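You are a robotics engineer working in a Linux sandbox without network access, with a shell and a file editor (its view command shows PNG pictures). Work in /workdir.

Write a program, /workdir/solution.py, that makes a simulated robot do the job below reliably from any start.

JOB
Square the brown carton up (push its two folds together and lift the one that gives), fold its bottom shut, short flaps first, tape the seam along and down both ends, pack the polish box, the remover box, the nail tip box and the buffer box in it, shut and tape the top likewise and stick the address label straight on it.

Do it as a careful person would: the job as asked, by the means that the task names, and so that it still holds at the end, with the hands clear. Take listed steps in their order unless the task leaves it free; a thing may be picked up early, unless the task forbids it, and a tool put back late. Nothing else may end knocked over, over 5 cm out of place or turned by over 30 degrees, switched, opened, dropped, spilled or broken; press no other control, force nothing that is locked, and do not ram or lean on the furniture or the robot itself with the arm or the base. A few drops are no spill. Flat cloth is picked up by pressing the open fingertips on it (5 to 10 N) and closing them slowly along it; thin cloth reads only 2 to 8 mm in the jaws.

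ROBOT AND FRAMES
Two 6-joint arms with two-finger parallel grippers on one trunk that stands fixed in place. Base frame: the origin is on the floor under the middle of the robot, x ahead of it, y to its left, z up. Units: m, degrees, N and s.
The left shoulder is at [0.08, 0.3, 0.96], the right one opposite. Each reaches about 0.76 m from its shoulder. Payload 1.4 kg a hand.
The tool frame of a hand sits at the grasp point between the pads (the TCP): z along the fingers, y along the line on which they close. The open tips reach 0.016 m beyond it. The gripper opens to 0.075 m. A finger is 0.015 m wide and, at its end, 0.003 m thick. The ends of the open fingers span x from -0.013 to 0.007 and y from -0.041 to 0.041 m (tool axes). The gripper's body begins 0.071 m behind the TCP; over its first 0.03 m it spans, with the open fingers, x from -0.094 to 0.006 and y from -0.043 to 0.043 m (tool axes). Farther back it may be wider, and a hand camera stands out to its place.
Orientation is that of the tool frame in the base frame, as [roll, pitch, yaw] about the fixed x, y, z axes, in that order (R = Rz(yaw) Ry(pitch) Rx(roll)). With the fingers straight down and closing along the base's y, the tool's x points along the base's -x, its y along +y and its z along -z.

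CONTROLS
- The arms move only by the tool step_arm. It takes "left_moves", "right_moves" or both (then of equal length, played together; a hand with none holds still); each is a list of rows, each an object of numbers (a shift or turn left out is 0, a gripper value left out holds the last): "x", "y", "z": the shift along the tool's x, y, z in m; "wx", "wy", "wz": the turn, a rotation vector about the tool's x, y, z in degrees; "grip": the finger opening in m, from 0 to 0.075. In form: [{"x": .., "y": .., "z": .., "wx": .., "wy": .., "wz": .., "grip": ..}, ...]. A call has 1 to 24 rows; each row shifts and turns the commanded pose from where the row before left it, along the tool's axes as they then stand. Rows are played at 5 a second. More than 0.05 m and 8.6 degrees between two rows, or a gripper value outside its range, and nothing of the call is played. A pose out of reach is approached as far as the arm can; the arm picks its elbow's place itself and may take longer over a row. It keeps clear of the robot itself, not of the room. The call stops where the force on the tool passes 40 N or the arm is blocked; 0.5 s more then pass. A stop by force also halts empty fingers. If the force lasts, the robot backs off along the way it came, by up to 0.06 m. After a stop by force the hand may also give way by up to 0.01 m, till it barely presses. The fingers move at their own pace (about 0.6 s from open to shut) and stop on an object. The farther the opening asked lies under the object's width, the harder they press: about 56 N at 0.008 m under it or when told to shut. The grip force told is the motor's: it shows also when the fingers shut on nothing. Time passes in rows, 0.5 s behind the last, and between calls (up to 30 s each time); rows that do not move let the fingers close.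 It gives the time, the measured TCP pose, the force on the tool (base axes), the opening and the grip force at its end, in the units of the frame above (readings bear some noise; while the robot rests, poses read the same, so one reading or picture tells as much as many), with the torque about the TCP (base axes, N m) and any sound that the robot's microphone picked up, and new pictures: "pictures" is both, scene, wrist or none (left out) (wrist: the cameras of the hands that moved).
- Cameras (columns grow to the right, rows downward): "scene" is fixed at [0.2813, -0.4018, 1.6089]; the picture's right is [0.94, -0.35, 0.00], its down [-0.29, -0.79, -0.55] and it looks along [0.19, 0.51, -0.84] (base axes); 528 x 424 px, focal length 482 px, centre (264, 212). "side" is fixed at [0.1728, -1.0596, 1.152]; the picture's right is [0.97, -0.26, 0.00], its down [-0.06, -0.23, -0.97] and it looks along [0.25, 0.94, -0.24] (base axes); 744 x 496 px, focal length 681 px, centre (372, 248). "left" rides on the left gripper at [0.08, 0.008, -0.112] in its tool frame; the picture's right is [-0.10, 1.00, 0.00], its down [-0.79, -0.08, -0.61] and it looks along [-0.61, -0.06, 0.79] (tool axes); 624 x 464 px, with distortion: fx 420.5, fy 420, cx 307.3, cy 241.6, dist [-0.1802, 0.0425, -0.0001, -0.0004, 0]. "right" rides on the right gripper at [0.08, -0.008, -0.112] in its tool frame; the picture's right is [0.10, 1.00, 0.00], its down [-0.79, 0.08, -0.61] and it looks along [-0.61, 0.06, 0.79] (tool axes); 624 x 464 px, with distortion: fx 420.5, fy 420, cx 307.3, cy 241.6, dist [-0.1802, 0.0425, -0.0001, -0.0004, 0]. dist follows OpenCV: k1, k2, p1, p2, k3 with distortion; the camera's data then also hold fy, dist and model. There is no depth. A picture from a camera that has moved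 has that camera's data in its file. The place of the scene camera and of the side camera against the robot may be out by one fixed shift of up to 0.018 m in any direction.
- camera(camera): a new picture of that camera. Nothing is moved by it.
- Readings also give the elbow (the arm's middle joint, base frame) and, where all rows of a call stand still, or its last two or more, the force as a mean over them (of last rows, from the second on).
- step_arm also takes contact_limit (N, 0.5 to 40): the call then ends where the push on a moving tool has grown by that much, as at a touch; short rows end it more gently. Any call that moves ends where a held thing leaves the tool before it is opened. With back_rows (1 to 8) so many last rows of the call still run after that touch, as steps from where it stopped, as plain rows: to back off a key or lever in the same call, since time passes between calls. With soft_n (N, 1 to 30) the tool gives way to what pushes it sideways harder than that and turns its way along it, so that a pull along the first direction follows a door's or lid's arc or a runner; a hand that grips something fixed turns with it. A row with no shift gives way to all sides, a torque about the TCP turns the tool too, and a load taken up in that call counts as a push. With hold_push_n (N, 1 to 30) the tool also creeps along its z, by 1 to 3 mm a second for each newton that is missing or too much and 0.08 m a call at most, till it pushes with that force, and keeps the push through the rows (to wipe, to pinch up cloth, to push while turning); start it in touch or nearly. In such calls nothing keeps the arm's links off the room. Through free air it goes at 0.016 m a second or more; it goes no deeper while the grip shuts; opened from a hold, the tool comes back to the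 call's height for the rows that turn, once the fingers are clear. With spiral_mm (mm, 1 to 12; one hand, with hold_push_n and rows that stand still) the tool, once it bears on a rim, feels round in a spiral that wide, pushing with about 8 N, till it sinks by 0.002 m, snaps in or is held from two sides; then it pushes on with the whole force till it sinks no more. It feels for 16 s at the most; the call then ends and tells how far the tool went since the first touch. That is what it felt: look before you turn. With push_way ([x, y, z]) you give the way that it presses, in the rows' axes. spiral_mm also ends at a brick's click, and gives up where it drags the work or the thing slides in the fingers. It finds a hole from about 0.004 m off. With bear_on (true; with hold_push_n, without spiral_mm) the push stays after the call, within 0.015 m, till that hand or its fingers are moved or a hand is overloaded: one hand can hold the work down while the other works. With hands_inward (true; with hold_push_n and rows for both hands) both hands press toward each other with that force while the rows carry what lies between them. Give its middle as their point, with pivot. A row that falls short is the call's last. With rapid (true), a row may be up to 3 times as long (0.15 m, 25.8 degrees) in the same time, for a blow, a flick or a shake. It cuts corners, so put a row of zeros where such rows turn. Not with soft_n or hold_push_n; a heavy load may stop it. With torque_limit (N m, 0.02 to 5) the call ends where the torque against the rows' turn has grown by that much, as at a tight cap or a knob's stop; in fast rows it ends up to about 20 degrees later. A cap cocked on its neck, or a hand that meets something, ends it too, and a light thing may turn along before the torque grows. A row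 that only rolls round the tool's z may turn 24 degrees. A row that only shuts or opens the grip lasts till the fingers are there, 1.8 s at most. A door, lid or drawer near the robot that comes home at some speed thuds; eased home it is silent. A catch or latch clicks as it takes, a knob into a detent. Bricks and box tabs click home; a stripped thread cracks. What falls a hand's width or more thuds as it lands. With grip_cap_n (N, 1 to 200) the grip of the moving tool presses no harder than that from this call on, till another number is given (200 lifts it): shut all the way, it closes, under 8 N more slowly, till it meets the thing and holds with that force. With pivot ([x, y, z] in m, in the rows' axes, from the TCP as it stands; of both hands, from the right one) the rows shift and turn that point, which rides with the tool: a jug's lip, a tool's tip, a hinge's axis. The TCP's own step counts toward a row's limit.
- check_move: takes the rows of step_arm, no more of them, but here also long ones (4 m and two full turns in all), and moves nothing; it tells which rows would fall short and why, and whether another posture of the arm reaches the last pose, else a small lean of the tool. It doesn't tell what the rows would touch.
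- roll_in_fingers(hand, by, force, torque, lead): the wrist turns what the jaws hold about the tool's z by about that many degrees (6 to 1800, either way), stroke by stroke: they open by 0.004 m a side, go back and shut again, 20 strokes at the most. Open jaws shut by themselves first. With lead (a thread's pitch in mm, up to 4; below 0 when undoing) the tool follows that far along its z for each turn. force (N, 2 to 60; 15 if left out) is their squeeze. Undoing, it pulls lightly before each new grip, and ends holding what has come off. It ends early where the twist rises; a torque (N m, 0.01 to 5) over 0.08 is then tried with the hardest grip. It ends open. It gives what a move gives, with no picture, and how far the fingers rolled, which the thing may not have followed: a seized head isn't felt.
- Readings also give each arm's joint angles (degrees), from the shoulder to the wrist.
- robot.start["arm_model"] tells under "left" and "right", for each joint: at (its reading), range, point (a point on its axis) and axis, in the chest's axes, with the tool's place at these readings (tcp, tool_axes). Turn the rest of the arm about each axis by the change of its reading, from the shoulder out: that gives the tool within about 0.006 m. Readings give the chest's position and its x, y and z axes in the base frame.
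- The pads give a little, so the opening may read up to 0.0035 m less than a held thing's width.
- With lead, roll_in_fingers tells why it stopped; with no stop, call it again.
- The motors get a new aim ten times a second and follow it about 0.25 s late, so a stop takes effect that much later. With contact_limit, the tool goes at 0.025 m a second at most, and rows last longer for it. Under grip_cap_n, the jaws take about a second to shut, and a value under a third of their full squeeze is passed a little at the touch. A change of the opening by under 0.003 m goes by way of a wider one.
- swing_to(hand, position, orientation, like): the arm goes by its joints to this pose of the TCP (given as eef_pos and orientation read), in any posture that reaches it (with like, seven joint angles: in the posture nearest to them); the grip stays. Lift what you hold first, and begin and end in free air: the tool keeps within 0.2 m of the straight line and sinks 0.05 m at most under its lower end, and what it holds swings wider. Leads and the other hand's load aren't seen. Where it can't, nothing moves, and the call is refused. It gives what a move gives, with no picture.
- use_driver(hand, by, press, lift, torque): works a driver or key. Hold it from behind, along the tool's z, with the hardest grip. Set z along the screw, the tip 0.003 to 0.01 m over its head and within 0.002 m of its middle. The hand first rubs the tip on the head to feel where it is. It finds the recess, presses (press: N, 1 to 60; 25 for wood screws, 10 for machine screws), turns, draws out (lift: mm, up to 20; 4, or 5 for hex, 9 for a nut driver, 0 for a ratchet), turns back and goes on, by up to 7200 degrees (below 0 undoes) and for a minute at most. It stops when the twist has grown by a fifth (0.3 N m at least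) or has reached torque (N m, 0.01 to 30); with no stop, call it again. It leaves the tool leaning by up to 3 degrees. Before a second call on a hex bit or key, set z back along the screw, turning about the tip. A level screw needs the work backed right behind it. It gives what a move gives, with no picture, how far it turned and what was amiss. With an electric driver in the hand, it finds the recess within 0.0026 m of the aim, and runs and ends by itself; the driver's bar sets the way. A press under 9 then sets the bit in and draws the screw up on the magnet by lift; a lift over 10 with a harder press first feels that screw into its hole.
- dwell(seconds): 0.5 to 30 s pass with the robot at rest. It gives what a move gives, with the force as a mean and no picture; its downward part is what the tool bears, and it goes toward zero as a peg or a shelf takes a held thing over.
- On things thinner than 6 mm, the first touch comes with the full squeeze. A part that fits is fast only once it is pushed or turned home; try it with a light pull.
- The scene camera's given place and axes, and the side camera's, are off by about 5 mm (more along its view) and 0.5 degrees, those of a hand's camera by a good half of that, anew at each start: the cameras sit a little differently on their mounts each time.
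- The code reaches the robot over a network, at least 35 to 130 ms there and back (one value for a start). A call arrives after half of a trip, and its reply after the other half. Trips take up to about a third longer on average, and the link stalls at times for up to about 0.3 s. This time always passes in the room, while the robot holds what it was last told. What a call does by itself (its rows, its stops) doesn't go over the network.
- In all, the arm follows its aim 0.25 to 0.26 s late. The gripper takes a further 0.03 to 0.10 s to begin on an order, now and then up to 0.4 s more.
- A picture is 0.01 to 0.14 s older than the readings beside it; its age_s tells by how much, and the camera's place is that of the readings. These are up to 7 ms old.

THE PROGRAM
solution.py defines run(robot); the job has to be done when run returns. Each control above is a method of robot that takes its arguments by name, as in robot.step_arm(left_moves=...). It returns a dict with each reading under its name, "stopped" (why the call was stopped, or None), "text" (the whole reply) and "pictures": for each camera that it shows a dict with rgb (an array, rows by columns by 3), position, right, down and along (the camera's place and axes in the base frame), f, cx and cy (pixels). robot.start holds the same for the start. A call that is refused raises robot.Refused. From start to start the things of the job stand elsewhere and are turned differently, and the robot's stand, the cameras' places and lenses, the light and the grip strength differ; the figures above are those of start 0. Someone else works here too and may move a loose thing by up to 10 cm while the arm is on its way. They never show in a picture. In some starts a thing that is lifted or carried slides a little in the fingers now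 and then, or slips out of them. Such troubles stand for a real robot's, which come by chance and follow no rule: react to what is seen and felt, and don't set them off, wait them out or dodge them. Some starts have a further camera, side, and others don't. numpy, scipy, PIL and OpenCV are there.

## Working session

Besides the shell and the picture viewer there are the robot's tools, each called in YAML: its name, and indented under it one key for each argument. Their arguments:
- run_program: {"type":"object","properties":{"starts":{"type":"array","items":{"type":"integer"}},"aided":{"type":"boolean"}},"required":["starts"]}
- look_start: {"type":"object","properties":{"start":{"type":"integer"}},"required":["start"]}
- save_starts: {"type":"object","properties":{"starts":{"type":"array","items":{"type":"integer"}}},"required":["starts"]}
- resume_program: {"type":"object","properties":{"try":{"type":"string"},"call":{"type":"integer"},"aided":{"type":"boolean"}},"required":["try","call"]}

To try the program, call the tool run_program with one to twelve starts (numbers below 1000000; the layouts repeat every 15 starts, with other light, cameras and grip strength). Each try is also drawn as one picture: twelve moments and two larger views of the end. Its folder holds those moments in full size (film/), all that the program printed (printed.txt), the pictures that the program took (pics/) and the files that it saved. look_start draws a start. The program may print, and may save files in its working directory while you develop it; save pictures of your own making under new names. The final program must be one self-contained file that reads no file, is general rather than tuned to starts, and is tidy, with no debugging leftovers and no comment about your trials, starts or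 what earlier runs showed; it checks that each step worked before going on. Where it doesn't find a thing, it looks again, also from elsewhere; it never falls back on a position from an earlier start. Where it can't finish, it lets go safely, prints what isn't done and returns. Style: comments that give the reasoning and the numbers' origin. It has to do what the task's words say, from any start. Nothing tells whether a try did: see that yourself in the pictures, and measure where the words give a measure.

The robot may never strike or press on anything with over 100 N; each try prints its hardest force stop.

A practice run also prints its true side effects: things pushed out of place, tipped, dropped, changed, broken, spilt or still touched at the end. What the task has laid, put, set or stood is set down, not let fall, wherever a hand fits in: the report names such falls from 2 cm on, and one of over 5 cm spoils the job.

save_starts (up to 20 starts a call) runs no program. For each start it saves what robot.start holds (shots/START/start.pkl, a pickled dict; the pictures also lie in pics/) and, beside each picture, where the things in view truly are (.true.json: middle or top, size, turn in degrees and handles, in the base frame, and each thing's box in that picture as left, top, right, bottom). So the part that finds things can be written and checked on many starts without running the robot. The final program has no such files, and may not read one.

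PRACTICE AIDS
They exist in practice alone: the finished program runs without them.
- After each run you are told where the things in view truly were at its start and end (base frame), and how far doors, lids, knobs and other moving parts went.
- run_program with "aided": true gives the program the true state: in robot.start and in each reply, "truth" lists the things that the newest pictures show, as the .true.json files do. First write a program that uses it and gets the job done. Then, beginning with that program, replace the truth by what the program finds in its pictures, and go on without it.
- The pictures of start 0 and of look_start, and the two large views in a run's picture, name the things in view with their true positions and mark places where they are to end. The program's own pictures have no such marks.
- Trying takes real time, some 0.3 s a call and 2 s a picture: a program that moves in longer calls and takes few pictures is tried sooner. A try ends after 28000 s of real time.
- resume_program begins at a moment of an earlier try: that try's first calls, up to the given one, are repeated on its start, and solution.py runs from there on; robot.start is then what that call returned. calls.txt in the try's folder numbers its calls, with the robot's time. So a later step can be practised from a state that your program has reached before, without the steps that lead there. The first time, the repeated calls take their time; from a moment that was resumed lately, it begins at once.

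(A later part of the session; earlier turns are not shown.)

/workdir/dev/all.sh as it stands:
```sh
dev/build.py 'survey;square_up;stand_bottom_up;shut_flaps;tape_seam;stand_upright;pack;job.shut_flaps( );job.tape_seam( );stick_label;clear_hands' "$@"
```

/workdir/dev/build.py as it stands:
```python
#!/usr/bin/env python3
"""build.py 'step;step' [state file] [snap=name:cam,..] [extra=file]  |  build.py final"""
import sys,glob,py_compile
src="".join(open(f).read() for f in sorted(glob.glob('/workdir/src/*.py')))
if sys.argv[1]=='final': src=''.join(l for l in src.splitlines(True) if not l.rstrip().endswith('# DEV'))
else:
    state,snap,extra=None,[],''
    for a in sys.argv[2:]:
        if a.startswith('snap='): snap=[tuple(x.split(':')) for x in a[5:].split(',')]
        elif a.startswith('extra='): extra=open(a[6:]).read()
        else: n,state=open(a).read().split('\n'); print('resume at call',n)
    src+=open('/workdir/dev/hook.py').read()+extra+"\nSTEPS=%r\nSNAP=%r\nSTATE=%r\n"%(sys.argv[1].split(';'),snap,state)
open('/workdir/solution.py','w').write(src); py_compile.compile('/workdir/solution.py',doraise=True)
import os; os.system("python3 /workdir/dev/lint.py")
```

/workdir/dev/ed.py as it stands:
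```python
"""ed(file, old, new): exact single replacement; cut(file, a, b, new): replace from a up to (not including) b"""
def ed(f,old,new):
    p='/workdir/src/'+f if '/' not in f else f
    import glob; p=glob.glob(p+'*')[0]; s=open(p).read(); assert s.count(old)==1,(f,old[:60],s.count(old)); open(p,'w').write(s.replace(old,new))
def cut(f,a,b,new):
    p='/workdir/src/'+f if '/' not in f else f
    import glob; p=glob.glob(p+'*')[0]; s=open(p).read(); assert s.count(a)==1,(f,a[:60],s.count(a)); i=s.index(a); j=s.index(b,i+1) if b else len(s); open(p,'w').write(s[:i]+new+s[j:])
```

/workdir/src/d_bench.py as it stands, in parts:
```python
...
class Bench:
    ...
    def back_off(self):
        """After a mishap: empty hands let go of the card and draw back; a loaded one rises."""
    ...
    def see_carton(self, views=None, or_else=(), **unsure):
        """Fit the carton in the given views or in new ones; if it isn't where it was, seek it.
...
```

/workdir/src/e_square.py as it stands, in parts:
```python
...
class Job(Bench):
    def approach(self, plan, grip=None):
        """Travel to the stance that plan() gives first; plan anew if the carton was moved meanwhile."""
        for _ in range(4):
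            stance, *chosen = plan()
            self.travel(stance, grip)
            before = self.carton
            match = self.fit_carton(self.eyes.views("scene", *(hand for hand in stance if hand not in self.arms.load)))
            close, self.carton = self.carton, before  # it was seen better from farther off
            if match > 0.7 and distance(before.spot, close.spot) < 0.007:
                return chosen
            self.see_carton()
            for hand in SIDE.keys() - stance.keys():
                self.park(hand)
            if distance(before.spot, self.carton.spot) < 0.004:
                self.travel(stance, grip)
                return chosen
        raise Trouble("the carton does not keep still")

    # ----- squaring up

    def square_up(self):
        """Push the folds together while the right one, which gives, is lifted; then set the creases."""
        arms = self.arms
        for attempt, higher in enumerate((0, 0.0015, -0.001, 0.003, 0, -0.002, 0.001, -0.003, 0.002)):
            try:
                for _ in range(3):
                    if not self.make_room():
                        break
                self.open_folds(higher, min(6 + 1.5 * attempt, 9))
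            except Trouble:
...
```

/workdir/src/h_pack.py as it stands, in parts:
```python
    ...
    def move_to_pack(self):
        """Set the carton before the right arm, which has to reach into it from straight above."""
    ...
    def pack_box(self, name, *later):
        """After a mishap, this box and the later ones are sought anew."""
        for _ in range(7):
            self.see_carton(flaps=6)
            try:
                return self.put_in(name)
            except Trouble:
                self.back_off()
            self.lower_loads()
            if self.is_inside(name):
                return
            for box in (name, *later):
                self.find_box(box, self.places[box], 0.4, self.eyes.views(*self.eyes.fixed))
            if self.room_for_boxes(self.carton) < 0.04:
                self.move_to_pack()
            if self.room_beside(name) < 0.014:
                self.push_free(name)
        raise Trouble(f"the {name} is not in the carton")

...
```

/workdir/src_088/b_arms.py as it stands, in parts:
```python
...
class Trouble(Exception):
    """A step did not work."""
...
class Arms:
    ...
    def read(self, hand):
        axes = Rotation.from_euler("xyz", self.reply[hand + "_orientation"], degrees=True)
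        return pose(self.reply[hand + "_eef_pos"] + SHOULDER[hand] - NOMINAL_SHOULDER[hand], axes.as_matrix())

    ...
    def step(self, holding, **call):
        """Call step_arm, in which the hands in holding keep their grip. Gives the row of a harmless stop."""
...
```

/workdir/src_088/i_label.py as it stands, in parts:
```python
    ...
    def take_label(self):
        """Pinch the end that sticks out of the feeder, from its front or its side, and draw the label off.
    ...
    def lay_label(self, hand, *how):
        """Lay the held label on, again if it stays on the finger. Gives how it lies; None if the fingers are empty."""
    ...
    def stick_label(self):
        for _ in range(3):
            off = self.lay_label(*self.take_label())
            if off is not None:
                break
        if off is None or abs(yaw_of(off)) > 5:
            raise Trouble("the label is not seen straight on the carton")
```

```bash
cd /workdir && python3 - <<'EOF'
exec(open('dev/ed.py').read())
ed('e_','''        raise Trouble("the carton does not keep still")

''','''        raise Trouble("the carton does not keep still")

    def persist(self, step, **unsure):
        """Do a step; after a mishap, draw back, see how the carton stands and do it anew."""
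        for _ in range(2):
            try:
                return step()
            except Trouble:
                self.back_off()
            self.see_carton(**unsure)
        return step()

''')
ed('h_','''                self.move_to_pack()
            if self.room_beside''','''                self.persist(self.move_to_pack, flaps=10)
            if self.room_beside''')
ed('h_','''        self.move_to_pack()
        names''','''        self.persist(self.move_to_pack, flaps=10)
        names''')
ed('i_','self.lay_label(*self.take_label())','self.lay_label(*self.persist(self.take_label))')
EOF
dev/all.sh
```

```text
(no output)
```

run_program:
  starts: [90,91,92,93,94,95,96,97,98,99,76,82]
  aided: true

```text
start 90: the program ran to its end; ended at 1160 s after 574 calls; force stops 0; side effects: none; picture: runs/090_start90/film.png
truly, at the start (base frame, m): brown carton middle [0.475, 0.01, 0.742], turned -90.0 degrees; polish box middle [0.404, 0.431, 0.763], turned -95.0 degrees; brown carton inside top [0.432, 0.01, 0.818], turned -90.0 degrees; remover box middle [0.487, 0.424, 0.765], turned -95.0 degrees; nail tip box middle [0.394, 0.308, 0.757], turned -95.0 degrees; buffer box middle [0.477, 0.302, 0.759], turned -95.0 degrees; address label middle [0.59, 0.34, 0.821], turned -95.0 degrees; brown carton left bottom flap middle [0.392, 0.04, 0.748], turned to 0.0 degrees (shut 90.0, open 0.0); brown carton front bottom flap middle [0.388, 0.01, 0.742], turned to 0.0 degrees (shut 90.0, open 0.0); brown carton back bottom flap middle [0.388, -0.14, 0.751], turned to 0.0 degrees (shut 90.0, open 0.0); brown carton right bottom flap middle [0.392, -0.17, 0.744], turned to -0.0 degrees (shut 90.0, open 0.0); brown carton left wall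 middle [0.475, 0.04, 0.748], turned to 2.0 degrees (shut 90.0, open 0.0); brown carton back wall middle [0.475, -0.14, 0.751], turned to 178.0 degrees (shut 90.0, open 0.0); brown carton right wall middle [0.475, -0.17, 0.744], turned to 2.0 degrees (shut 90.0, open 0.0); brown carton left top flap middle [0.557, 0.04, 0.748], turned to 0.0 degrees (shut 90.0, open 0.0); brown carton front top flap middle [0.561, 0.01, 0.742], turned to 0.0 degrees (shut 90.0, open 0.0)
truly, at the end (base frame, m): brown carton middle [0.49, 0.043, 0.79], turned -74.0 degrees; address label middle [0.371, 0.052, 0.84], turned -165.0 degrees; red tape gun middle [0.488, -0.349, 0.775], turned 0.0 degrees; brown carton left top flap middle [0.398, 0.085, 0.834], turned to 89.8 degrees (shut 90.0, open 0.0); brown carton left wall middle [0.386, 0.122, 0.79], turned to 88.7 degrees (shut 90.0, open 0.0); brown work board middle [0.5, -0.36, 0.743], turned -90.0 degrees; green work board middle [0.524, 0.366, 0.743], turned -95.0 degrees; brown carton right top flap middle [0.435, -0.047, 0.834], turned to 89.8 degrees (shut 90.0, open 0.0); brown carton right wall middle [0.446, -0.083, 0.79], turned to 88.7 degrees (shut 90.0, open 0.0); brown carton front top flap middle [0.453, 0.032, 0.838], turned to 90.0 degrees (shut 90.0, open 0.0); label feeder middle [0.628, 0.337, 0.783], turned -95.0 degrees; brown carton back top flap middle [0.38, 0.007, 0.838], turned to 90.1 degrees (shut 90.0, open 0.0)
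truly, parts that move: brown carton left bottom flap turns from 90 (shut) to 0 (open) degrees: 0 at the start, -1.3 to 100.1 on the way, 89.7 at the end; brown carton front bottom flap turns from 90 (shut) to 0 (open) degrees: 0 at the start, -1.5 to 90.3 on the way, 90 at the end; brown carton back bottom flap turns from 90 (shut) to 0 (open) degrees: 0 at the start, -1.6 to 90.3 on the way, 90 at the end; brown carton right bottom flap turns from 90 (shut) to 0 (open) degrees: -0 at the start, -6.2 to 99.7 on the way, 89.7 at the end; brown carton left wall turns from 90 (shut) to 0 (open) degrees: 2 at the start, 2 to 135 on the way, 88.7 at the end; brown carton back wall turns from 90 (shut) to 0 (open) degrees: 178 at the start, 45 to 178 on the way, 91.3 at the end; brown carton right wall turns from 90 (shut) to 0 (open) degrees: 2 at the start, 2 to 135 on the way, 88.7 at the end; brown carton left top flap turns from 90 (shut) to 0 (open) degrees: 0 at the start, -0.1 to 96.2 on the way, 89.8 at the end
C[0.416 0.02  0.79 ] y16 p-90 r0 w89 bT90 fT90 lT90 rT90

start 91: the program ran to its end; ended at 1251 s after 593 calls; force stops 0; side effects: none; picture: runs/090_start91/film.png
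truly, at the start (base frame, m): brown carton middle [0.499, -0.104, 0.742], turned -88.0 degrees; polish box middle [0.562, 0.319, 0.763], turned 178.0 degrees; brown carton inside top [0.457, -0.106, 0.818], turned -88.0 degrees; remover box middle [0.559, 0.236, 0.765], turned 178.0 degrees; nail tip box middle [0.439, 0.323, 0.757], turned 178.0 degrees; buffer box middle [0.436, 0.24, 0.759], turned 178.0 degrees; address label middle [0.481, 0.129, 0.821], turned 178.0 degrees; label feeder middle [0.48, 0.091, 0.783], turned 178.0 degrees; green work board middle [0.503, 0.196, 0.743], turned 178.0 degrees; brown carton left bottom flap middle [0.416, -0.077, 0.748], turned to 0.0 degrees (shut 90.0, open 0.0); brown carton front bottom flap middle [0.413, -0.107, 0.742], turned to 0.0 degrees (shut 90.0, open 0.0); brown carton back bottom flap middle [0.418, -0.257, 0.751], turned to 0.0 degrees (shut 90.0, open 0.0); brown carton left wall middle [0.498, -0.074, 0.748], turned to 2.0 degrees (shut 90.0, open 0.0); brown carton right bottom flap middle [0.423, -0.287, 0.744], turned to -0.0 degrees (shut 90.0, open 0.0); brown carton back wall middle [0.504, -0.254, 0.751], turned to 178.0 degrees (shut 90.0, open 0.0); brown carton left top flap middle [0.58, -0.071, 0.748], turned to 0.0 degrees (shut 90.0, open 0.0)
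truly, at the end (base frame, m): brown carton middle [0.532, -0.217, 0.79], turned -96.0 degrees; address label middle [0.427, -0.169, 0.84], turned 174.0 degrees; brown carton right top flap middle [0.448, -0.277, 0.834], turned to 89.9 degrees (shut 90.0, open 0.0); brown carton back top flap middle [0.417, -0.206, 0.838], turned to 90.2 degrees (shut 90.0, open 0.0); brown carton right wall middle [0.444, -0.315, 0.79], turned to 89.2 degrees (shut 90.0, open 0.0); brown carton front top flap middle [0.494, -0.212, 0.838], turned to 90.1 degrees (shut 90.0, open 0.0); brown carton back wall middle [0.38, -0.201, 0.79], turned to 90.8 degrees (shut 90.0, open 0.0); brown carton left top flap middle [0.464, -0.141, 0.834], turned to 89.9 degrees (shut 90.0, open 0.0); red tape gun middle [0.549, -0.451, 0.775], turned 6.0 degrees; brown carton left wall middle [0.468, -0.103, 0.79], turned to 89.2 degrees (shut 90.0, open 0.0); green work board middle [0.503, 0.196, 0.743], turned 178.0 degrees; brown work board middle [0.555, -0.457, 0.743], turned -84.0 degrees; label feeder middle [0.48, 0.091, 0.783], turned 178.0 degrees
truly, parts that move: brown carton left bottom flap turns from 90 (shut) to 0 (open) degrees: 0 at the start, -3.6 to 97.5 on the way, 89.7 at the end; brown carton front bottom flap turns from 90 (shut) to 0 (open) degrees: 0 at the start, -2.2 to 90.3 on the way, 90 at the end; brown carton back bottom flap turns from 90 (shut) to 0 (open) degrees: 0 at the start, -1.5 to 90.3 on the way, 90 at the end; brown carton left wall turns from 90 (shut) to 0 (open) degrees: 2 at the start, 2 to 135 on the way, 89.2 at the end; brown carton right bottom flap turns from 90 (shut) to 0 (open) degrees: -0 at the start, -5.8 to 93.7 on the way, 89.7 at the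 end; brown carton back wall turns from 90 (shut) to 0 (open) degrees: 178 at the start, 45 to 178 on the way, 90.8 at the end; brown carton left top flap turns from 90 (shut) to 0 (open) degrees: 0 at the start, -1.4 to 99.6 on the way, 89.9 at the end; brown carton right wall turns from 90 (shut) to 0 (open) degrees: 2 at the start, 2 to 135 on the way, 89.2 at the end
C[ 0.456 -0.209  0.79 ] y-7 p-90 r0 w89 bT90 fT90 lT90 rT90

start 92: the program ran to its end; ended at 836 s after 473 calls; force stops 0; side effects: none; picture: runs/090_start92/film.png
truly, at the start (base frame, m): brown carton middle [0.525, -0.09, 0.742], turned -90.0 degrees; polish box middle [0.627, 0.389, 0.763], turned -178.0 degrees; brown carton inside top [0.482, -0.09, 0.818], turned -90.0 degrees; remover box middle [0.63, 0.306, 0.765], turned -178.0 degrees; nail tip box middle [0.504, 0.384, 0.757], turned -178.0 degrees; buffer box middle [0.507, 0.301, 0.759], turned -178.0 degrees; address label middle [0.56, 0.193, 0.821], turned -178.0 degrees; brown carton left bottom flap middle [0.442, -0.06, 0.748], turned to 0.0 degrees (shut 90.0, open 0.0); brown carton front bottom flap middle [0.438, -0.09, 0.742], turned to 0.0 degrees (shut 90.0, open 0.0); label feeder middle [0.561, 0.156, 0.783], turned -178.0 degrees; brown carton left wall middle [0.525, -0.06, 0.748], turned to 2.0 degrees (shut 90.0, open 0.0); brown carton back bottom flap middle [0.438, -0.24, 0.751], turned to 0.0 degrees (shut 90.0, open 0.0); green work board middle [0.577, 0.262, 0.743], turned -178.0 degrees; brown carton right bottom flap middle [0.442, -0.27, 0.744], turned to -0.0 degrees (shut 90.0, open 0.0); brown carton back wall middle [0.525, -0.24, 0.751], turned to 178.0 degrees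 (shut 90.0, open 0.0); brown carton left top flap middle [0.607, -0.06, 0.748], turned to 0.0 degrees (shut 90.0, open 0.0)
truly, at the end (base frame, m): brown carton middle [0.545, -0.201, 0.79], turned -93.0 degrees; polish box middle [0.449, -0.157, 0.764], turned 178.0 degrees; brown carton inside top [0.468, -0.198, 0.748], turned -93.0 degrees; remover box middle [0.588, 0.307, 0.779], turned -178.0 degrees; nail tip box middle [0.504, 0.384, 0.757], turned -178.0 degrees; buffer box middle [0.504, 0.301, 0.759], turned -179.0 degrees; address label middle [0.56, 0.193, 0.821], turned -178.0 degrees; brown carton back top flap middle [0.39, -0.2, 0.876], turned to -1.0 degrees (shut 90.0, open 0.0); brown carton right top flap middle [0.463, -0.308, 0.873], turned to -1.1 degrees (shut 90.0, open 0.0); brown carton back wall middle [0.391, -0.2, 0.79], turned to 92.3 degrees (shut 90.0, open 0.0); brown carton left top flap middle [0.472, -0.095, 0.873], turned to 0.7 degrees (shut 90.0, open 0.0); brown carton front top flap middle [0.544, -0.201, 0.877], turned to 0.3 degrees (shut 90.0, open 0.0); brown carton right wall middle [0.463, -0.308, 0.79], turned to 87.7 degrees (shut 90.0, open 0.0); brown carton back bottom flap middle [0.429, -0.202, 0.742], turned to 89.8 degrees (shut 90.0, open 0.0); brown carton right bottom flap middle [0.464, -0.269, 0.746], turned to 89.8 degrees (shut 90.0, open 0.0); brown carton left wall middle [0.473, -0.094, 0.79], turned to 87.7 degrees (shut 90.0, open 0.0)
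truly, parts that move: brown carton left bottom flap turns from 90 (shut) to 0 (open) degrees: 0 at the start, -1.2 to 100.7 on the way, 89.8 at the end; brown carton front bottom flap turns from 90 (shut) to 0 (open) degrees: 0 at the start, -1.6 to 90.3 on the way, 90.1 at the end; brown carton left wall turns from 90 (shut) to 0 (open) degrees: 2 at the start, 2 to 135 on the way, 87.7 at the end; brown carton back bottom flap turns from 90 (shut) to 0 (open) degrees: 0 at the start, -0.6 to 90.3 on the way, 89.8 at the end; brown carton right bottom flap turns from 90 (shut) to 0 (open) degrees: -0 at the start, -3.5 to 97.6 on the way, 89.8 at the end; brown carton back wall turns from 90 (shut) to 0 (open) degrees: 178 at the start, 45 to 178 on the way, 92.3 at the end; brown carton left top flap turns from 90 (shut) to 0 (open) degrees: 0 at the start, -0.2 to 0.7 on the way, 0.7 at the end; brown carton right wall turns from 90 (shut) to 0 (open) degrees: 2 at the start, 2 to 135 on the way, 87.7 at the end
FAILED pack Trouble('the remover box is not in the carton')
C[ 0.468 -0.201  0.79 ] y-3 p-90 r-0 w88 bB90 rB90 bT-1 fT0 lT1 rT-1

start 93: the program ran to its end; ended at 1247 s after 584 calls; force stops 0; side effects: none; picture: runs/090_start93/film.png
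truly, at the start (base frame, m): brown carton middle [0.328, -0.053, 0.742], turned -78.0 degrees; polish box middle [0.563, 0.154, 0.763], turned 85.0 degrees; brown carton inside top [0.287, -0.062, 0.818], turned -78.0 degrees; remover box middle [0.48, 0.161, 0.765], turned 85.0 degrees; nail tip box middle [0.573, 0.276, 0.757], turned 85.0 degrees; buffer box middle [0.491, 0.283, 0.759], turned 85.0 degrees; address label middle [0.377, 0.245, 0.821], turned 85.0 degrees; label feeder middle [0.339, 0.248, 0.783], turned 85.0 degrees; brown carton left wall middle [0.322, -0.024, 0.748], turned to 2.0 degrees (shut 90.0, open 0.0); brown carton back wall middle [0.36, -0.2, 0.751], turned to 178.0 degrees (shut 90.0, open 0.0); brown carton front bottom flap middle [0.244, -0.071, 0.742], turned to 0.0 degrees (shut 90.0, open 0.0); brown carton left bottom flap middle [0.241, -0.041, 0.748], turned to 0.0 degrees (shut 90.0, open 0.0); brown carton back bottom flap middle [0.275, -0.218, 0.751], turned to 0.0 degrees (shut 90.0, open 0.0); brown carton front top flap middle [0.413, -0.035, 0.742], turned to 0.0 degrees (shut 90.0, open 0.0); brown carton left top flap middle [0.402, -0.006, 0.748], turned to 0.0 degrees (shut 90.0, open 0.0); brown carton right wall middle [0.366, -0.229, 0.744], turned to 2.0 degrees (shut 90.0, open 0.0)
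truly, at the end (base frame, m): brown carton middle [0.416, -0.097, 0.79], turned -45.0 degrees; brown carton inside top [0.362, -0.151, 0.748], turned -45.0 degrees; address label middle [0.343, -0.187, 0.84], turned 45.0 degrees; brown carton right top flap middle [0.412, -0.203, 0.834], turned to 89.7 degrees (shut 90.0, open 0.0); brown carton back top flap middle [0.339, -0.183, 0.838], turned to 90.0 degrees (shut 90.0, open 0.0); label feeder middle [0.339, 0.248, 0.783], turned 85.0 degrees; red tape gun middle [0.331, -0.445, 0.775], turned 2.0 degrees; brown carton right wall middle [0.44, -0.229, 0.79], turned to 87.8 degrees (shut 90.0, open 0.0); brown carton back wall middle [0.312, -0.21, 0.79], turned to 92.2 degrees (shut 90.0, open 0.0); brown carton front top flap middle [0.39, -0.124, 0.838], turned to 89.9 degrees (shut 90.0, open 0.0); brown carton left top flap middle [0.316, -0.104, 0.834], turned to 89.7 degrees (shut 90.0, open 0.0); brown work board middle [0.337, -0.45, 0.743], turned -88.0 degrees; green work board middle [0.443, 0.219, 0.743], turned 85.0 degrees; brown carton back bottom flap middle [0.339, -0.183, 0.742], turned to 90.0 degrees (shut 90.0, open 0.0); leaflet middle [0.636, -0.243, 0.873], turned -90.0 degrees; brown carton left wall middle [0.288, -0.078, 0.79], turned to 87.8 degrees (shut 90.0, open 0.0)
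truly, parts that move: brown carton left wall turns from 90 (shut) to 0 (open) degrees: 2 at the start, 2 to 135 on the way, 87.8 at the end; brown carton back wall turns from 90 (shut) to 0 (open) degrees: 178 at the start, 45 to 178 on the way, 92.2 at the end; brown carton front bottom flap turns from 90 (shut) to 0 (open) degrees: 0 at the start, 0 to 90.3 on the way, 90 at the end; brown carton left bottom flap turns from 90 (shut) to 0 (open) degrees: 0 at the start, -3.4 to 98.2 on the way, 89.7 at the end; brown carton back bottom flap turns from 90 (shut) to 0 (open) degrees: 0 at the start, -3.5 to 90.3 on the way, 90 at the end; brown carton front top flap turns from 90 (shut) to 0 (open) degrees: 0 at the start, -0.7 to 90.3 on the way, 89.9 at the end; brown carton left top flap turns from 90 (shut) to 0 (open) degrees: 0 at the start, 0 to 98.5 on the way, 89.7 at the end; brown carton right wall turns from 90 (shut) to 0 (open) degrees: 2 at the start, 2 to 135 on the way, 87.8 at the end
C[ 0.364 -0.153  0.79 ] y45 p-90 r-0 w88 bB90 bT90 fT90 lT90 rT90

start 94: the program ran to its end; ended at 1255 s after 635 calls; force stops 0; side effects: none; picture: runs/090_start94/film.png
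truly, at the start (base frame, m): brown carton middle [0.455, -0.071, 0.742], turned -72.0 degrees; polish box middle [0.424, 0.329, 0.763], turned -77.0 degrees; brown carton inside top [0.415, -0.084, 0.818], turned -72.0 degrees; remover box middle [0.505, 0.347, 0.765], turned -77.0 degrees; nail tip box middle [0.451, 0.209, 0.757], turned -77.0 degrees; buffer box middle [0.532, 0.227, 0.759], turned -77.0 degrees; address label middle [0.629, 0.297, 0.821], turned -77.0 degrees; brown carton left bottom flap middle [0.367, -0.068, 0.748], turned to 0.0 degrees (shut 90.0, open 0.0); brown carton front bottom flap middle [0.372, -0.098, 0.742], turned to 0.0 degrees (shut 90.0, open 0.0); brown carton left wall middle [0.445, -0.043, 0.748], turned to 2.0 degrees (shut 90.0, open 0.0); brown carton back bottom flap middle [0.418, -0.241, 0.751], turned to 0.0 degrees (shut 90.0, open 0.0); brown carton left top flap middle [0.524, -0.018, 0.748], turned to 0.0 degrees (shut 90.0, open 0.0); brown carton front top flap middle [0.537, -0.045, 0.742], turned to 0.0 degrees (shut 90.0, open 0.0); brown carton right bottom flap middle [0.431, -0.268, 0.744], turned to -0.0 degrees (shut 90.0, open 0.0); brown carton back wall middle [0.501, -0.214, 0.751], turned to 178.0 degrees (shut 90.0, open 0.0); brown carton right wall middle [0.51, -0.243, 0.744], turned to 2.0 degrees (shut 90.0, open 0.0)
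truly, at the end (base frame, m): brown carton middle [0.541, -0.086, 0.79], turned -103.0 degrees; address label middle [0.443, -0.017, 0.84], turned 167.0 degrees; brown carton right top flap middle [0.45, -0.136, 0.834], turned to 89.8 degrees (shut 90.0, open 0.0); brown carton right wall middle [0.441, -0.173, 0.79], turned to 89.3 degrees (shut 90.0, open 0.0); red tape gun middle [0.497, -0.442, 0.775], turned 0.0 degrees; brown carton back top flap middle [0.428, -0.061, 0.838], turned to 90.2 degrees (shut 90.0, open 0.0); brown work board middle [0.508, -0.446, 0.743], turned -91.0 degrees; brown carton front top flap middle [0.503, -0.077, 0.838], turned to 90.1 degrees (shut 90.0, open 0.0); green work board middle [0.558, 0.302, 0.743], turned -77.0 degrees
truly, parts that move: brown carton left bottom flap turns from 90 (shut) to 0 (open) degrees: 0 at the start, -5.4 to 97.1 on the way, 89.7 at the end; brown carton front bottom flap turns from 90 (shut) to 0 (open) degrees: 0 at the start, -0.4 to 90.3 on the way, 90 at the end; brown carton left wall turns from 90 (shut) to 0 (open) degrees: 2 at the start, 2 to 135 on the way, 89.3 at the end; brown carton back bottom flap turns from 90 (shut) to 0 (open) degrees: 0 at the start, -0.5 to 90.3 on the way, 90 at the end; brown carton left top flap turns from 90 (shut) to 0 (open) degrees: 0 at the start, -1.6 to 93.4 on the way, 89.8 at the end; brown carton front top flap turns from 90 (shut) to 0 (open) degrees: 0 at the start, -0.6 to 90.3 on the way, 90.1 at the end; brown carton right bottom flap turns from 90 (shut) to 0 (open) degrees: -0 at the start, -7 to 96.4 on the way, 89.7 at the end; brown carton back wall turns from 90 (shut) to 0 (open) degrees: 178 at the start, 45 to 178 on the way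, 90.7 at the end
C[ 0.466 -0.069  0.79 ] y-13 p-90 r0 w89 bT90 fT90 rT90

start 95: the program ran to its end; ended at 1269 s after 637 calls; force stops 0; side effects: none; picture: runs/090_start95/film.png
truly, at the start (base frame, m): polish box middle [0.369, 0.24, 0.763], turned -91.0 degrees; brown carton inside top [0.44, -0.07, 0.818], turned -98.0 degrees; remover box middle [0.452, 0.239, 0.765], turned -91.0 degrees; nail tip box middle [0.366, 0.117, 0.757], turned -91.0 degrees; buffer box middle [0.449, 0.116, 0.759], turned -91.0 degrees; address label middle [0.56, 0.162, 0.821], turned -91.0 degrees; brown carton front bottom flap middle [0.396, -0.064, 0.742], turned to 0.0 degrees (shut 90.0, open 0.0); brown carton back bottom flap middle [0.374, -0.212, 0.751], turned to 0.0 degrees (shut 90.0, open 0.0); brown carton left bottom flap middle [0.405, -0.034, 0.748], turned to 0.0 degrees (shut 90.0, open 0.0); brown carton right bottom flap middle [0.374, -0.242, 0.744], turned to -0.0 degrees (shut 90.0, open 0.0); brown carton back wall middle [0.46, -0.225, 0.751], turned to 178.0 degrees (shut 90.0, open 0.0); brown carton left wall middle [0.486, -0.046, 0.748], turned to 2.0 degrees (shut 90.0, open 0.0); green work board middle [0.493, 0.183, 0.743], turned -91.0 degrees; brown carton right wall middle [0.455, -0.255, 0.744], turned to 2.0 degrees (shut 90.0, open 0.0); brown carton left top flap middle [0.568, -0.059, 0.748], turned to 0.0 degrees (shut 90.0, open 0.0); brown carton front top flap middle [0.567, -0.089, 0.742], turned to 0.0 degrees (shut 90.0, open 0.0)
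truly, at the end (base frame, m): brown carton middle [0.489, -0.153, 0.79], turned -106.0 degrees; address label middle [0.393, -0.075, 0.84], turned 163.0 degrees; brown carton right top flap middle [0.395, -0.198, 0.834], turned to 89.7 degrees (shut 90.0, open 0.0); brown carton right wall middle [0.385, -0.235, 0.79], turned to 89.1 degrees (shut 90.0, open 0.0); brown carton back top flap middle [0.377, -0.123, 0.838], turned to 90.1 degrees (shut 90.0, open 0.0); brown carton front top flap middle [0.452, -0.142, 0.838], turned to 89.9 degrees (shut 90.0, open 0.0); red tape gun middle [0.473, -0.454, 0.775], turned -3.0 degrees; brown carton back wall middle [0.34, -0.112, 0.79], turned to 90.9 degrees (shut 90.0, open 0.0); brown carton left top flap middle [0.434, -0.066, 0.834], turned to 89.7 degrees (shut 90.0, open 0.0); brown work board middle [0.488, -0.464, 0.743], turned -93.0 degrees; green work board middle [0.493, 0.183, 0.743], turned -91.0 degrees
truly, parts that move: brown carton front bottom flap turns from 90 (shut) to 0 (open) degrees: 0 at the start, -1.9 to 90.3 on the way, 90 at the end; brown carton back bottom flap turns from 90 (shut) to 0 (open) degrees: 0 at the start, 0 to 90.3 on the way, 89.9 at the end; brown carton left bottom flap turns from 90 (shut) to 0 (open) degrees: 0 at the start, -3.3 to 98.1 on the way, 89.7 at the end; brown carton right bottom flap turns from 90 (shut) to 0 (open) degrees: -0 at the start, -9.9 to 100.5 on the way, 89.7 at the end; brown carton back wall turns from 90 (shut) to 0 (open) degrees: 178 at the start, 45 to 178 on the way, 90.9 at the end; brown carton left wall turns from 90 (shut) to 0 (open) degrees: 2 at the start, 2 to 135 on the way, 89.1 at the end; brown carton right wall turns from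 90 (shut) to 0 (open) degrees: 2 at the start, 2 to 135 on the way, 89.1 at the end; brown carton left top flap turns from 90 (shut) to 0 (open) degrees: 0 at the start, -1.1 to 94.1 on the way, 89.7 at the end
C[ 0.415 -0.132  0.79 ] y-16 p-90 r-0 w89 bT90 fT90 lT90 rT90

start 96: the program ran to its end; ended at 1192 s after 577 calls; force stops 0; side effects: none; picture: runs/090_start96/film.png
truly, at the start (base frame, m): brown carton middle [0.379, -0.102, 0.742], turned -99.0 degrees; polish box middle [0.382, 0.11, 0.763], turned -14.0 degrees; brown carton inside top [0.338, -0.096, 0.818], turned -99.0 degrees; remover box middle [0.402, 0.191, 0.765], turned -14.0 degrees; nail tip box middle [0.502, 0.081, 0.757], turned -14.0 degrees; buffer box middle [0.522, 0.162, 0.759], turned -14.0 degrees; address label middle [0.501, 0.28, 0.821], turned -14.0 degrees; brown carton left bottom flap middle [0.303, -0.059, 0.748], turned to 0.0 degrees (shut 90.0, open 0.0); brown carton front bottom flap middle [0.294, -0.088, 0.742], turned to 0.0 degrees (shut 90.0, open 0.0); brown carton left wall middle [0.384, -0.073, 0.748], turned to 2.0 degrees (shut 90.0, open 0.0); brown carton back bottom flap middle [0.27, -0.236, 0.751], turned to 0.0 degrees (shut 90.0, open 0.0); brown carton back wall middle [0.355, -0.25, 0.751], turned to 178.0 degrees (shut 90.0, open 0.0); brown carton right bottom flap middle [0.269, -0.267, 0.744], turned to -0.0 degrees (shut 90.0, open 0.0); green work board middle [0.466, 0.219, 0.743], turned -14.0 degrees; brown carton left top flap middle [0.466, -0.086, 0.748], turned to 0.0 degrees (shut 90.0, open 0.0); brown carton front top flap middle [0.465, -0.117, 0.742], turned to 0.0 degrees (shut 90.0, open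 0.0)
truly, at the end (base frame, m): brown carton middle [0.452, -0.153, 0.79], turned -78.0 degrees; brown carton inside top [0.377, -0.168, 0.748], turned -78.0 degrees; address label middle [0.336, -0.135, 0.84], turned -169.0 degrees; brown carton right top flap middle [0.39, -0.238, 0.834], turned to 89.8 degrees (shut 90.0, open 0.0); brown carton back top flap middle [0.34, -0.181, 0.838], turned to 90.1 degrees (shut 90.0, open 0.0); brown carton right wall middle [0.399, -0.275, 0.79], turned to 87.9 degrees (shut 90.0, open 0.0); brown carton front top flap middle [0.415, -0.16, 0.838], turned to 90.1 degrees (shut 90.0, open 0.0); brown carton back wall middle [0.303, -0.189, 0.79], turned to 92.1 degrees (shut 90.0, open 0.0); brown carton left top flap middle [0.365, -0.103, 0.834], turned to 89.8 degrees (shut 90.0, open 0.0); label feeder middle [0.51, 0.317, 0.783], turned -14.0 degrees; red tape gun middle [0.45, -0.493, 0.775], turned -5.0 degrees; brown carton back bottom flap middle [0.34, -0.181, 0.742], turned to 90.0 degrees (shut 90.0, open 0.0); brown work board middle [0.454, -0.498, 0.743], turned -96.0 degrees; green work board middle [0.466, 0.219, 0.743], turned -14.0 degrees; brown carton front bottom flap middle [0.415, -0.16, 0.742], turned to 90.0 degrees (shut 90.0, open 0.0); brown carton left wall middle [0.356, -0.066, 0.79], turned to 87.9 degrees (shut 90.0, open 0.0)
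truly, parts that move: brown carton left bottom flap turns from 90 (shut) to 0 (open) degrees: 0 at the start, -1.4 to 97.8 on the way, 89.7 at the end; brown carton front bottom flap turns from 90 (shut) to 0 (open) degrees: 0 at the start, -1.8 to 90.3 on the way, 90 at the end; brown carton left wall turns from 90 (shut) to 0 (open) degrees: 2 at the start, 2 to 135 on the way, 87.9 at the end; brown carton back bottom flap turns from 90 (shut) to 0 (open) degrees: 0 at the start, -2.2 to 90.3 on the way, 90 at the end; brown carton back wall turns from 90 (shut) to 0 (open) degrees: 178 at the start, 45 to 178 on the way, 92.1 at the end; brown carton right bottom flap turns from 90 (shut) to 0 (open) degrees: -0 at the start, -1.1 to 97.5 on the way, 89.7 at the end; brown carton left top flap turns from 90 (shut) to 0 (open) degrees: 0 at the start, -0.4 to 93.6 on the way, 89.8 at the end; brown carton front top flap turns from 90 (shut) to 0 (open) degrees: 0 at the start, -3.1 to 90.3 on the way, 90.1 at the end
C[ 0.377 -0.171  0.79 ] y12 p-90 r-0 w88 bB90 fB90 bT90 fT90 lT90 rT90

start 97: the program ran to its end; ended at 1519 s after 768 calls; force stops 1, the hardest at 40 N; side effects: none; picture: runs/090_start97/film.png
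truly, at the start (base frame, m): brown carton middle [0.502, -0.121, 0.742], turned -67.0 degrees; polish box middle [0.523, 0.099, 0.763], turned 9.0 degrees; brown carton inside top [0.464, -0.137, 0.818], turned -67.0 degrees; remover box middle [0.51, 0.181, 0.765], turned 9.0 degrees; nail tip box middle [0.645, 0.119, 0.757], turned 9.0 degrees; buffer box middle [0.632, 0.201, 0.759], turned 9.0 degrees; address label middle [0.567, 0.302, 0.821], turned 9.0 degrees; brown carton left bottom flap middle [0.415, -0.125, 0.748], turned to 0.0 degrees (shut 90.0, open 0.0); brown carton front bottom flap middle [0.423, -0.154, 0.742], turned to 0.0 degrees (shut 90.0, open 0.0); brown carton left wall middle [0.491, -0.093, 0.748], turned to 2.0 degrees (shut 90.0, open 0.0); brown carton back bottom flap middle [0.481, -0.292, 0.751], turned to 0.0 degrees (shut 90.0, open 0.0); brown carton left top flap middle [0.567, -0.061, 0.748], turned to 0.0 degrees (shut 90.0, open 0.0); brown carton right bottom flap middle [0.496, -0.319, 0.744], turned to -0.0 degrees (shut 90.0, open 0.0); brown carton front top flap middle [0.582, -0.087, 0.742], turned to 0.0 degrees (shut 90.0, open 0.0); brown carton back wall middle [0.561, -0.259, 0.751], turned to 178.0 degrees (shut 90.0, open 0.0); green work board middle [0.558, 0.232, 0.743], turned 9.0 degrees
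truly, at the end (base frame, m): brown carton middle [0.524, -0.049, 0.79], turned -41.0 degrees; address label middle [0.431, -0.112, 0.84], turned -133.0 degrees; brown carton back top flap middle [0.45, -0.138, 0.838], turned to 90.1 degrees (shut 90.0, open 0.0); brown carton right top flap middle [0.525, -0.154, 0.834], turned to 89.8 degrees (shut 90.0, open 0.0); brown carton back wall middle [0.424, -0.167, 0.79], turned to 91.4 degrees (shut 90.0, open 0.0); label feeder middle [0.561, 0.339, 0.783], turned 9.0 degrees; red tape gun middle [0.522, -0.479, 0.775], turned -7.0 degrees; brown carton right wall middle [0.554, -0.179, 0.79], turned to 88.6 degrees (shut 90.0, open 0.0); brown carton front top flap middle [0.498, -0.078, 0.838], turned to 90.1 degrees (shut 90.0, open 0.0); brown carton left top flap middle [0.423, -0.062, 0.834], turned to 89.8 degrees (shut 90.0, open 0.0); brown work board middle [0.541, -0.498, 0.743], turned -97.0 degrees; brown carton back bottom flap middle [0.45, -0.138, 0.742], turned to 90.0 degrees (shut 90.0, open 0.0); green work board middle [0.558, 0.232, 0.743], turned 9.0 degrees
truly, parts that move: brown carton left bottom flap turns from 90 (shut) to 0 (open) degrees: 0 at the start, -1 to 94.4 on the way, 89.7 at the end; brown carton front bottom flap turns from 90 (shut) to 0 (open) degrees: 0 at the start, -2.4 to 90.3 on the way, 90 at the end; brown carton left wall turns from 90 (shut) to 0 (open) degrees: 2 at the start, 2 to 135 on the way, 88.6 at the end; brown carton back bottom flap turns from 90 (shut) to 0 (open) degrees: 0 at the start, -0.8 to 90.3 on the way, 90 at the end; brown carton left top flap turns from 90 (shut) to 0 (open) degrees: 0 at the start, -2.1 to 95.6 on the way, 89.8 at the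 end; brown carton right bottom flap turns from 90 (shut) to 0 (open) degrees: -0 at the start, -1.9 to 94.7 on the way, 89.7 at the end; brown carton front top flap turns from 90 (shut) to 0 (open) degrees: 0 at the start, -0.3 to 90.3 on the way, 90.1 at the end; brown carton back wall turns from 90 (shut) to 0 (open) degrees: 178 at the start, 45 to 178 on the way, 91.4 at the end
C[ 0.474 -0.108  0.79 ] y48 p-90 r-0 w89 bB90 bT90 fT90 lT90 rT90

start 98: the program ran to its end; ended at 556 s after 286 calls; force stops 1, the hardest at 40 N; side effects: order gun is still touched; picture: runs/090_start98/film.png
truly, at the start (base frame, m): brown carton middle [0.408, -0.027, 0.742], turned -79.0 degrees; polish box middle [0.51, 0.195, 0.763], turned 72.0 degrees; brown carton inside top [0.367, -0.035, 0.818], turned -79.0 degrees; remover box middle [0.431, 0.22, 0.765], turned 72.0 degrees; nail tip box middle [0.548, 0.312, 0.757], turned 72.0 degrees; buffer box middle [0.469, 0.338, 0.759], turned 72.0 degrees; address label middle [0.349, 0.326, 0.821], turned 72.0 degrees; label feeder middle [0.313, 0.337, 0.783], turned 72.0 degrees; brown carton left bottom flap middle [0.321, -0.014, 0.748], turned to 0.0 degrees (shut 90.0, open 0.0); brown carton front bottom flap middle [0.323, -0.044, 0.742], turned to 0.0 degrees (shut 90.0, open 0.0); brown carton left wall middle [0.402, 0.002, 0.748], turned to 2.0 degrees (shut 90.0, open 0.0); green work board middle [0.408, 0.286, 0.743], turned 72.0 degrees; brown carton back bottom flap middle [0.352, -0.191, 0.751], turned to 0.0 degrees (shut 90.0, open 0.0); brown carton right bottom flap middle [0.362, -0.22, 0.744], turned to -0.0 degrees (shut 90.0, open 0.0); brown carton back wall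 middle [0.437, -0.174, 0.751], turned to 178.0 degrees (shut 90.0, open 0.0); brown carton left top flap middle [0.483, 0.018, 0.748], turned to 0.0 degrees (shut 90.0, open 0.0)
truly, at the end (base frame, m): brown carton middle [0.3, -0.064, 0.864], turned -94.0 degrees; polish box middle [0.51, 0.195, 0.763], turned 72.0 degrees; brown carton inside top [0.376, -0.069, 0.906], turned -94.0 degrees; remover box middle [0.431, 0.22, 0.765], turned 72.0 degrees; nail tip box middle [0.548, 0.312, 0.757], turned 72.0 degrees; buffer box middle [0.469, 0.338, 0.759], turned 72.0 degrees; address label middle [0.349, 0.326, 0.821], turned 72.0 degrees; brown carton front bottom flap middle [0.338, -0.066, 0.912], turned to 90.3 degrees (shut 90.0, open 0.0); brown carton left bottom flap middle [0.38, -0.003, 0.908], turned to 90.0 degrees (shut 90.0, open 0.0); brown work board middle [0.393, -0.43, 0.743], turned -82.0 degrees; red tape gun middle [0.396, -0.398, 0.779], turned 8.0 degrees; brown carton back bottom flap middle [0.414, -0.077, 0.912], turned to 89.8 degrees (shut 90.0, open 0.0); brown carton right bottom flap middle [0.372, -0.14, 0.908], turned to 90.0 degrees (shut 90.0, open 0.0); brown carton left wall middle [0.384, 0.035, 0.864], turned to 88.1 degrees (shut 90.0, open 0.0); brown carton back wall middle [0.453, -0.08, 0.864], turned to 91.9 degrees (shut 90.0, open 0.0); brown carton right wall middle [0.368, -0.178, 0.864], turned to 88.1 degrees (shut 90.0, open 0.0)
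truly, parts that move: brown carton left bottom flap turns from 90 (shut) to 0 (open) degrees: 0 at the start, -4.9 to 96.5 on the way, 90 at the end; brown carton front bottom flap turns from 90 (shut) to 0 (open) degrees: 0 at the start, -1.5 to 90.3 on the way, 90.3 at the end; brown carton left wall turns from 90 (shut) to 0 (open) degrees: 2 at the start, 2 to 135 on the way, 88.1 at the end; brown carton back bottom flap turns from 90 (shut) to 0 (open) degrees: 0 at the start, 0 to 90.3 on the way, 89.8 at the end; brown carton right bottom flap turns from 90 (shut) to 0 (open) degrees: -0 at the start, -2.5 to 101.4 on the way, 90 at the end; brown carton back wall turns from 90 (shut) to 0 (open) degrees: 178 at the start, 45 to 178 on the way, 91.9 at the end; brown carton left top flap turns from 90 (shut) to 0 (open) degrees: 0 at the start, 0 to 0 on the way, 0 at the end; brown carton right wall turns from 90 (shut) to 0 (open) degrees: 2 at the start, 2 to 135 on the way, 88.1 at the end
FAILED tape_seam Trouble('stopped in row 20 (right hand): the force on the tool passed its limit at 40 N (the reading
C[ 0.376 -0.072  0.864] y-4 p90 r0 w88 bB90 fB90 lB90 rB90

start 99: the program ran to its end; ended at 1313 s after 690 calls; force stops 0; side effects: none; picture: runs/090_start99/film.png
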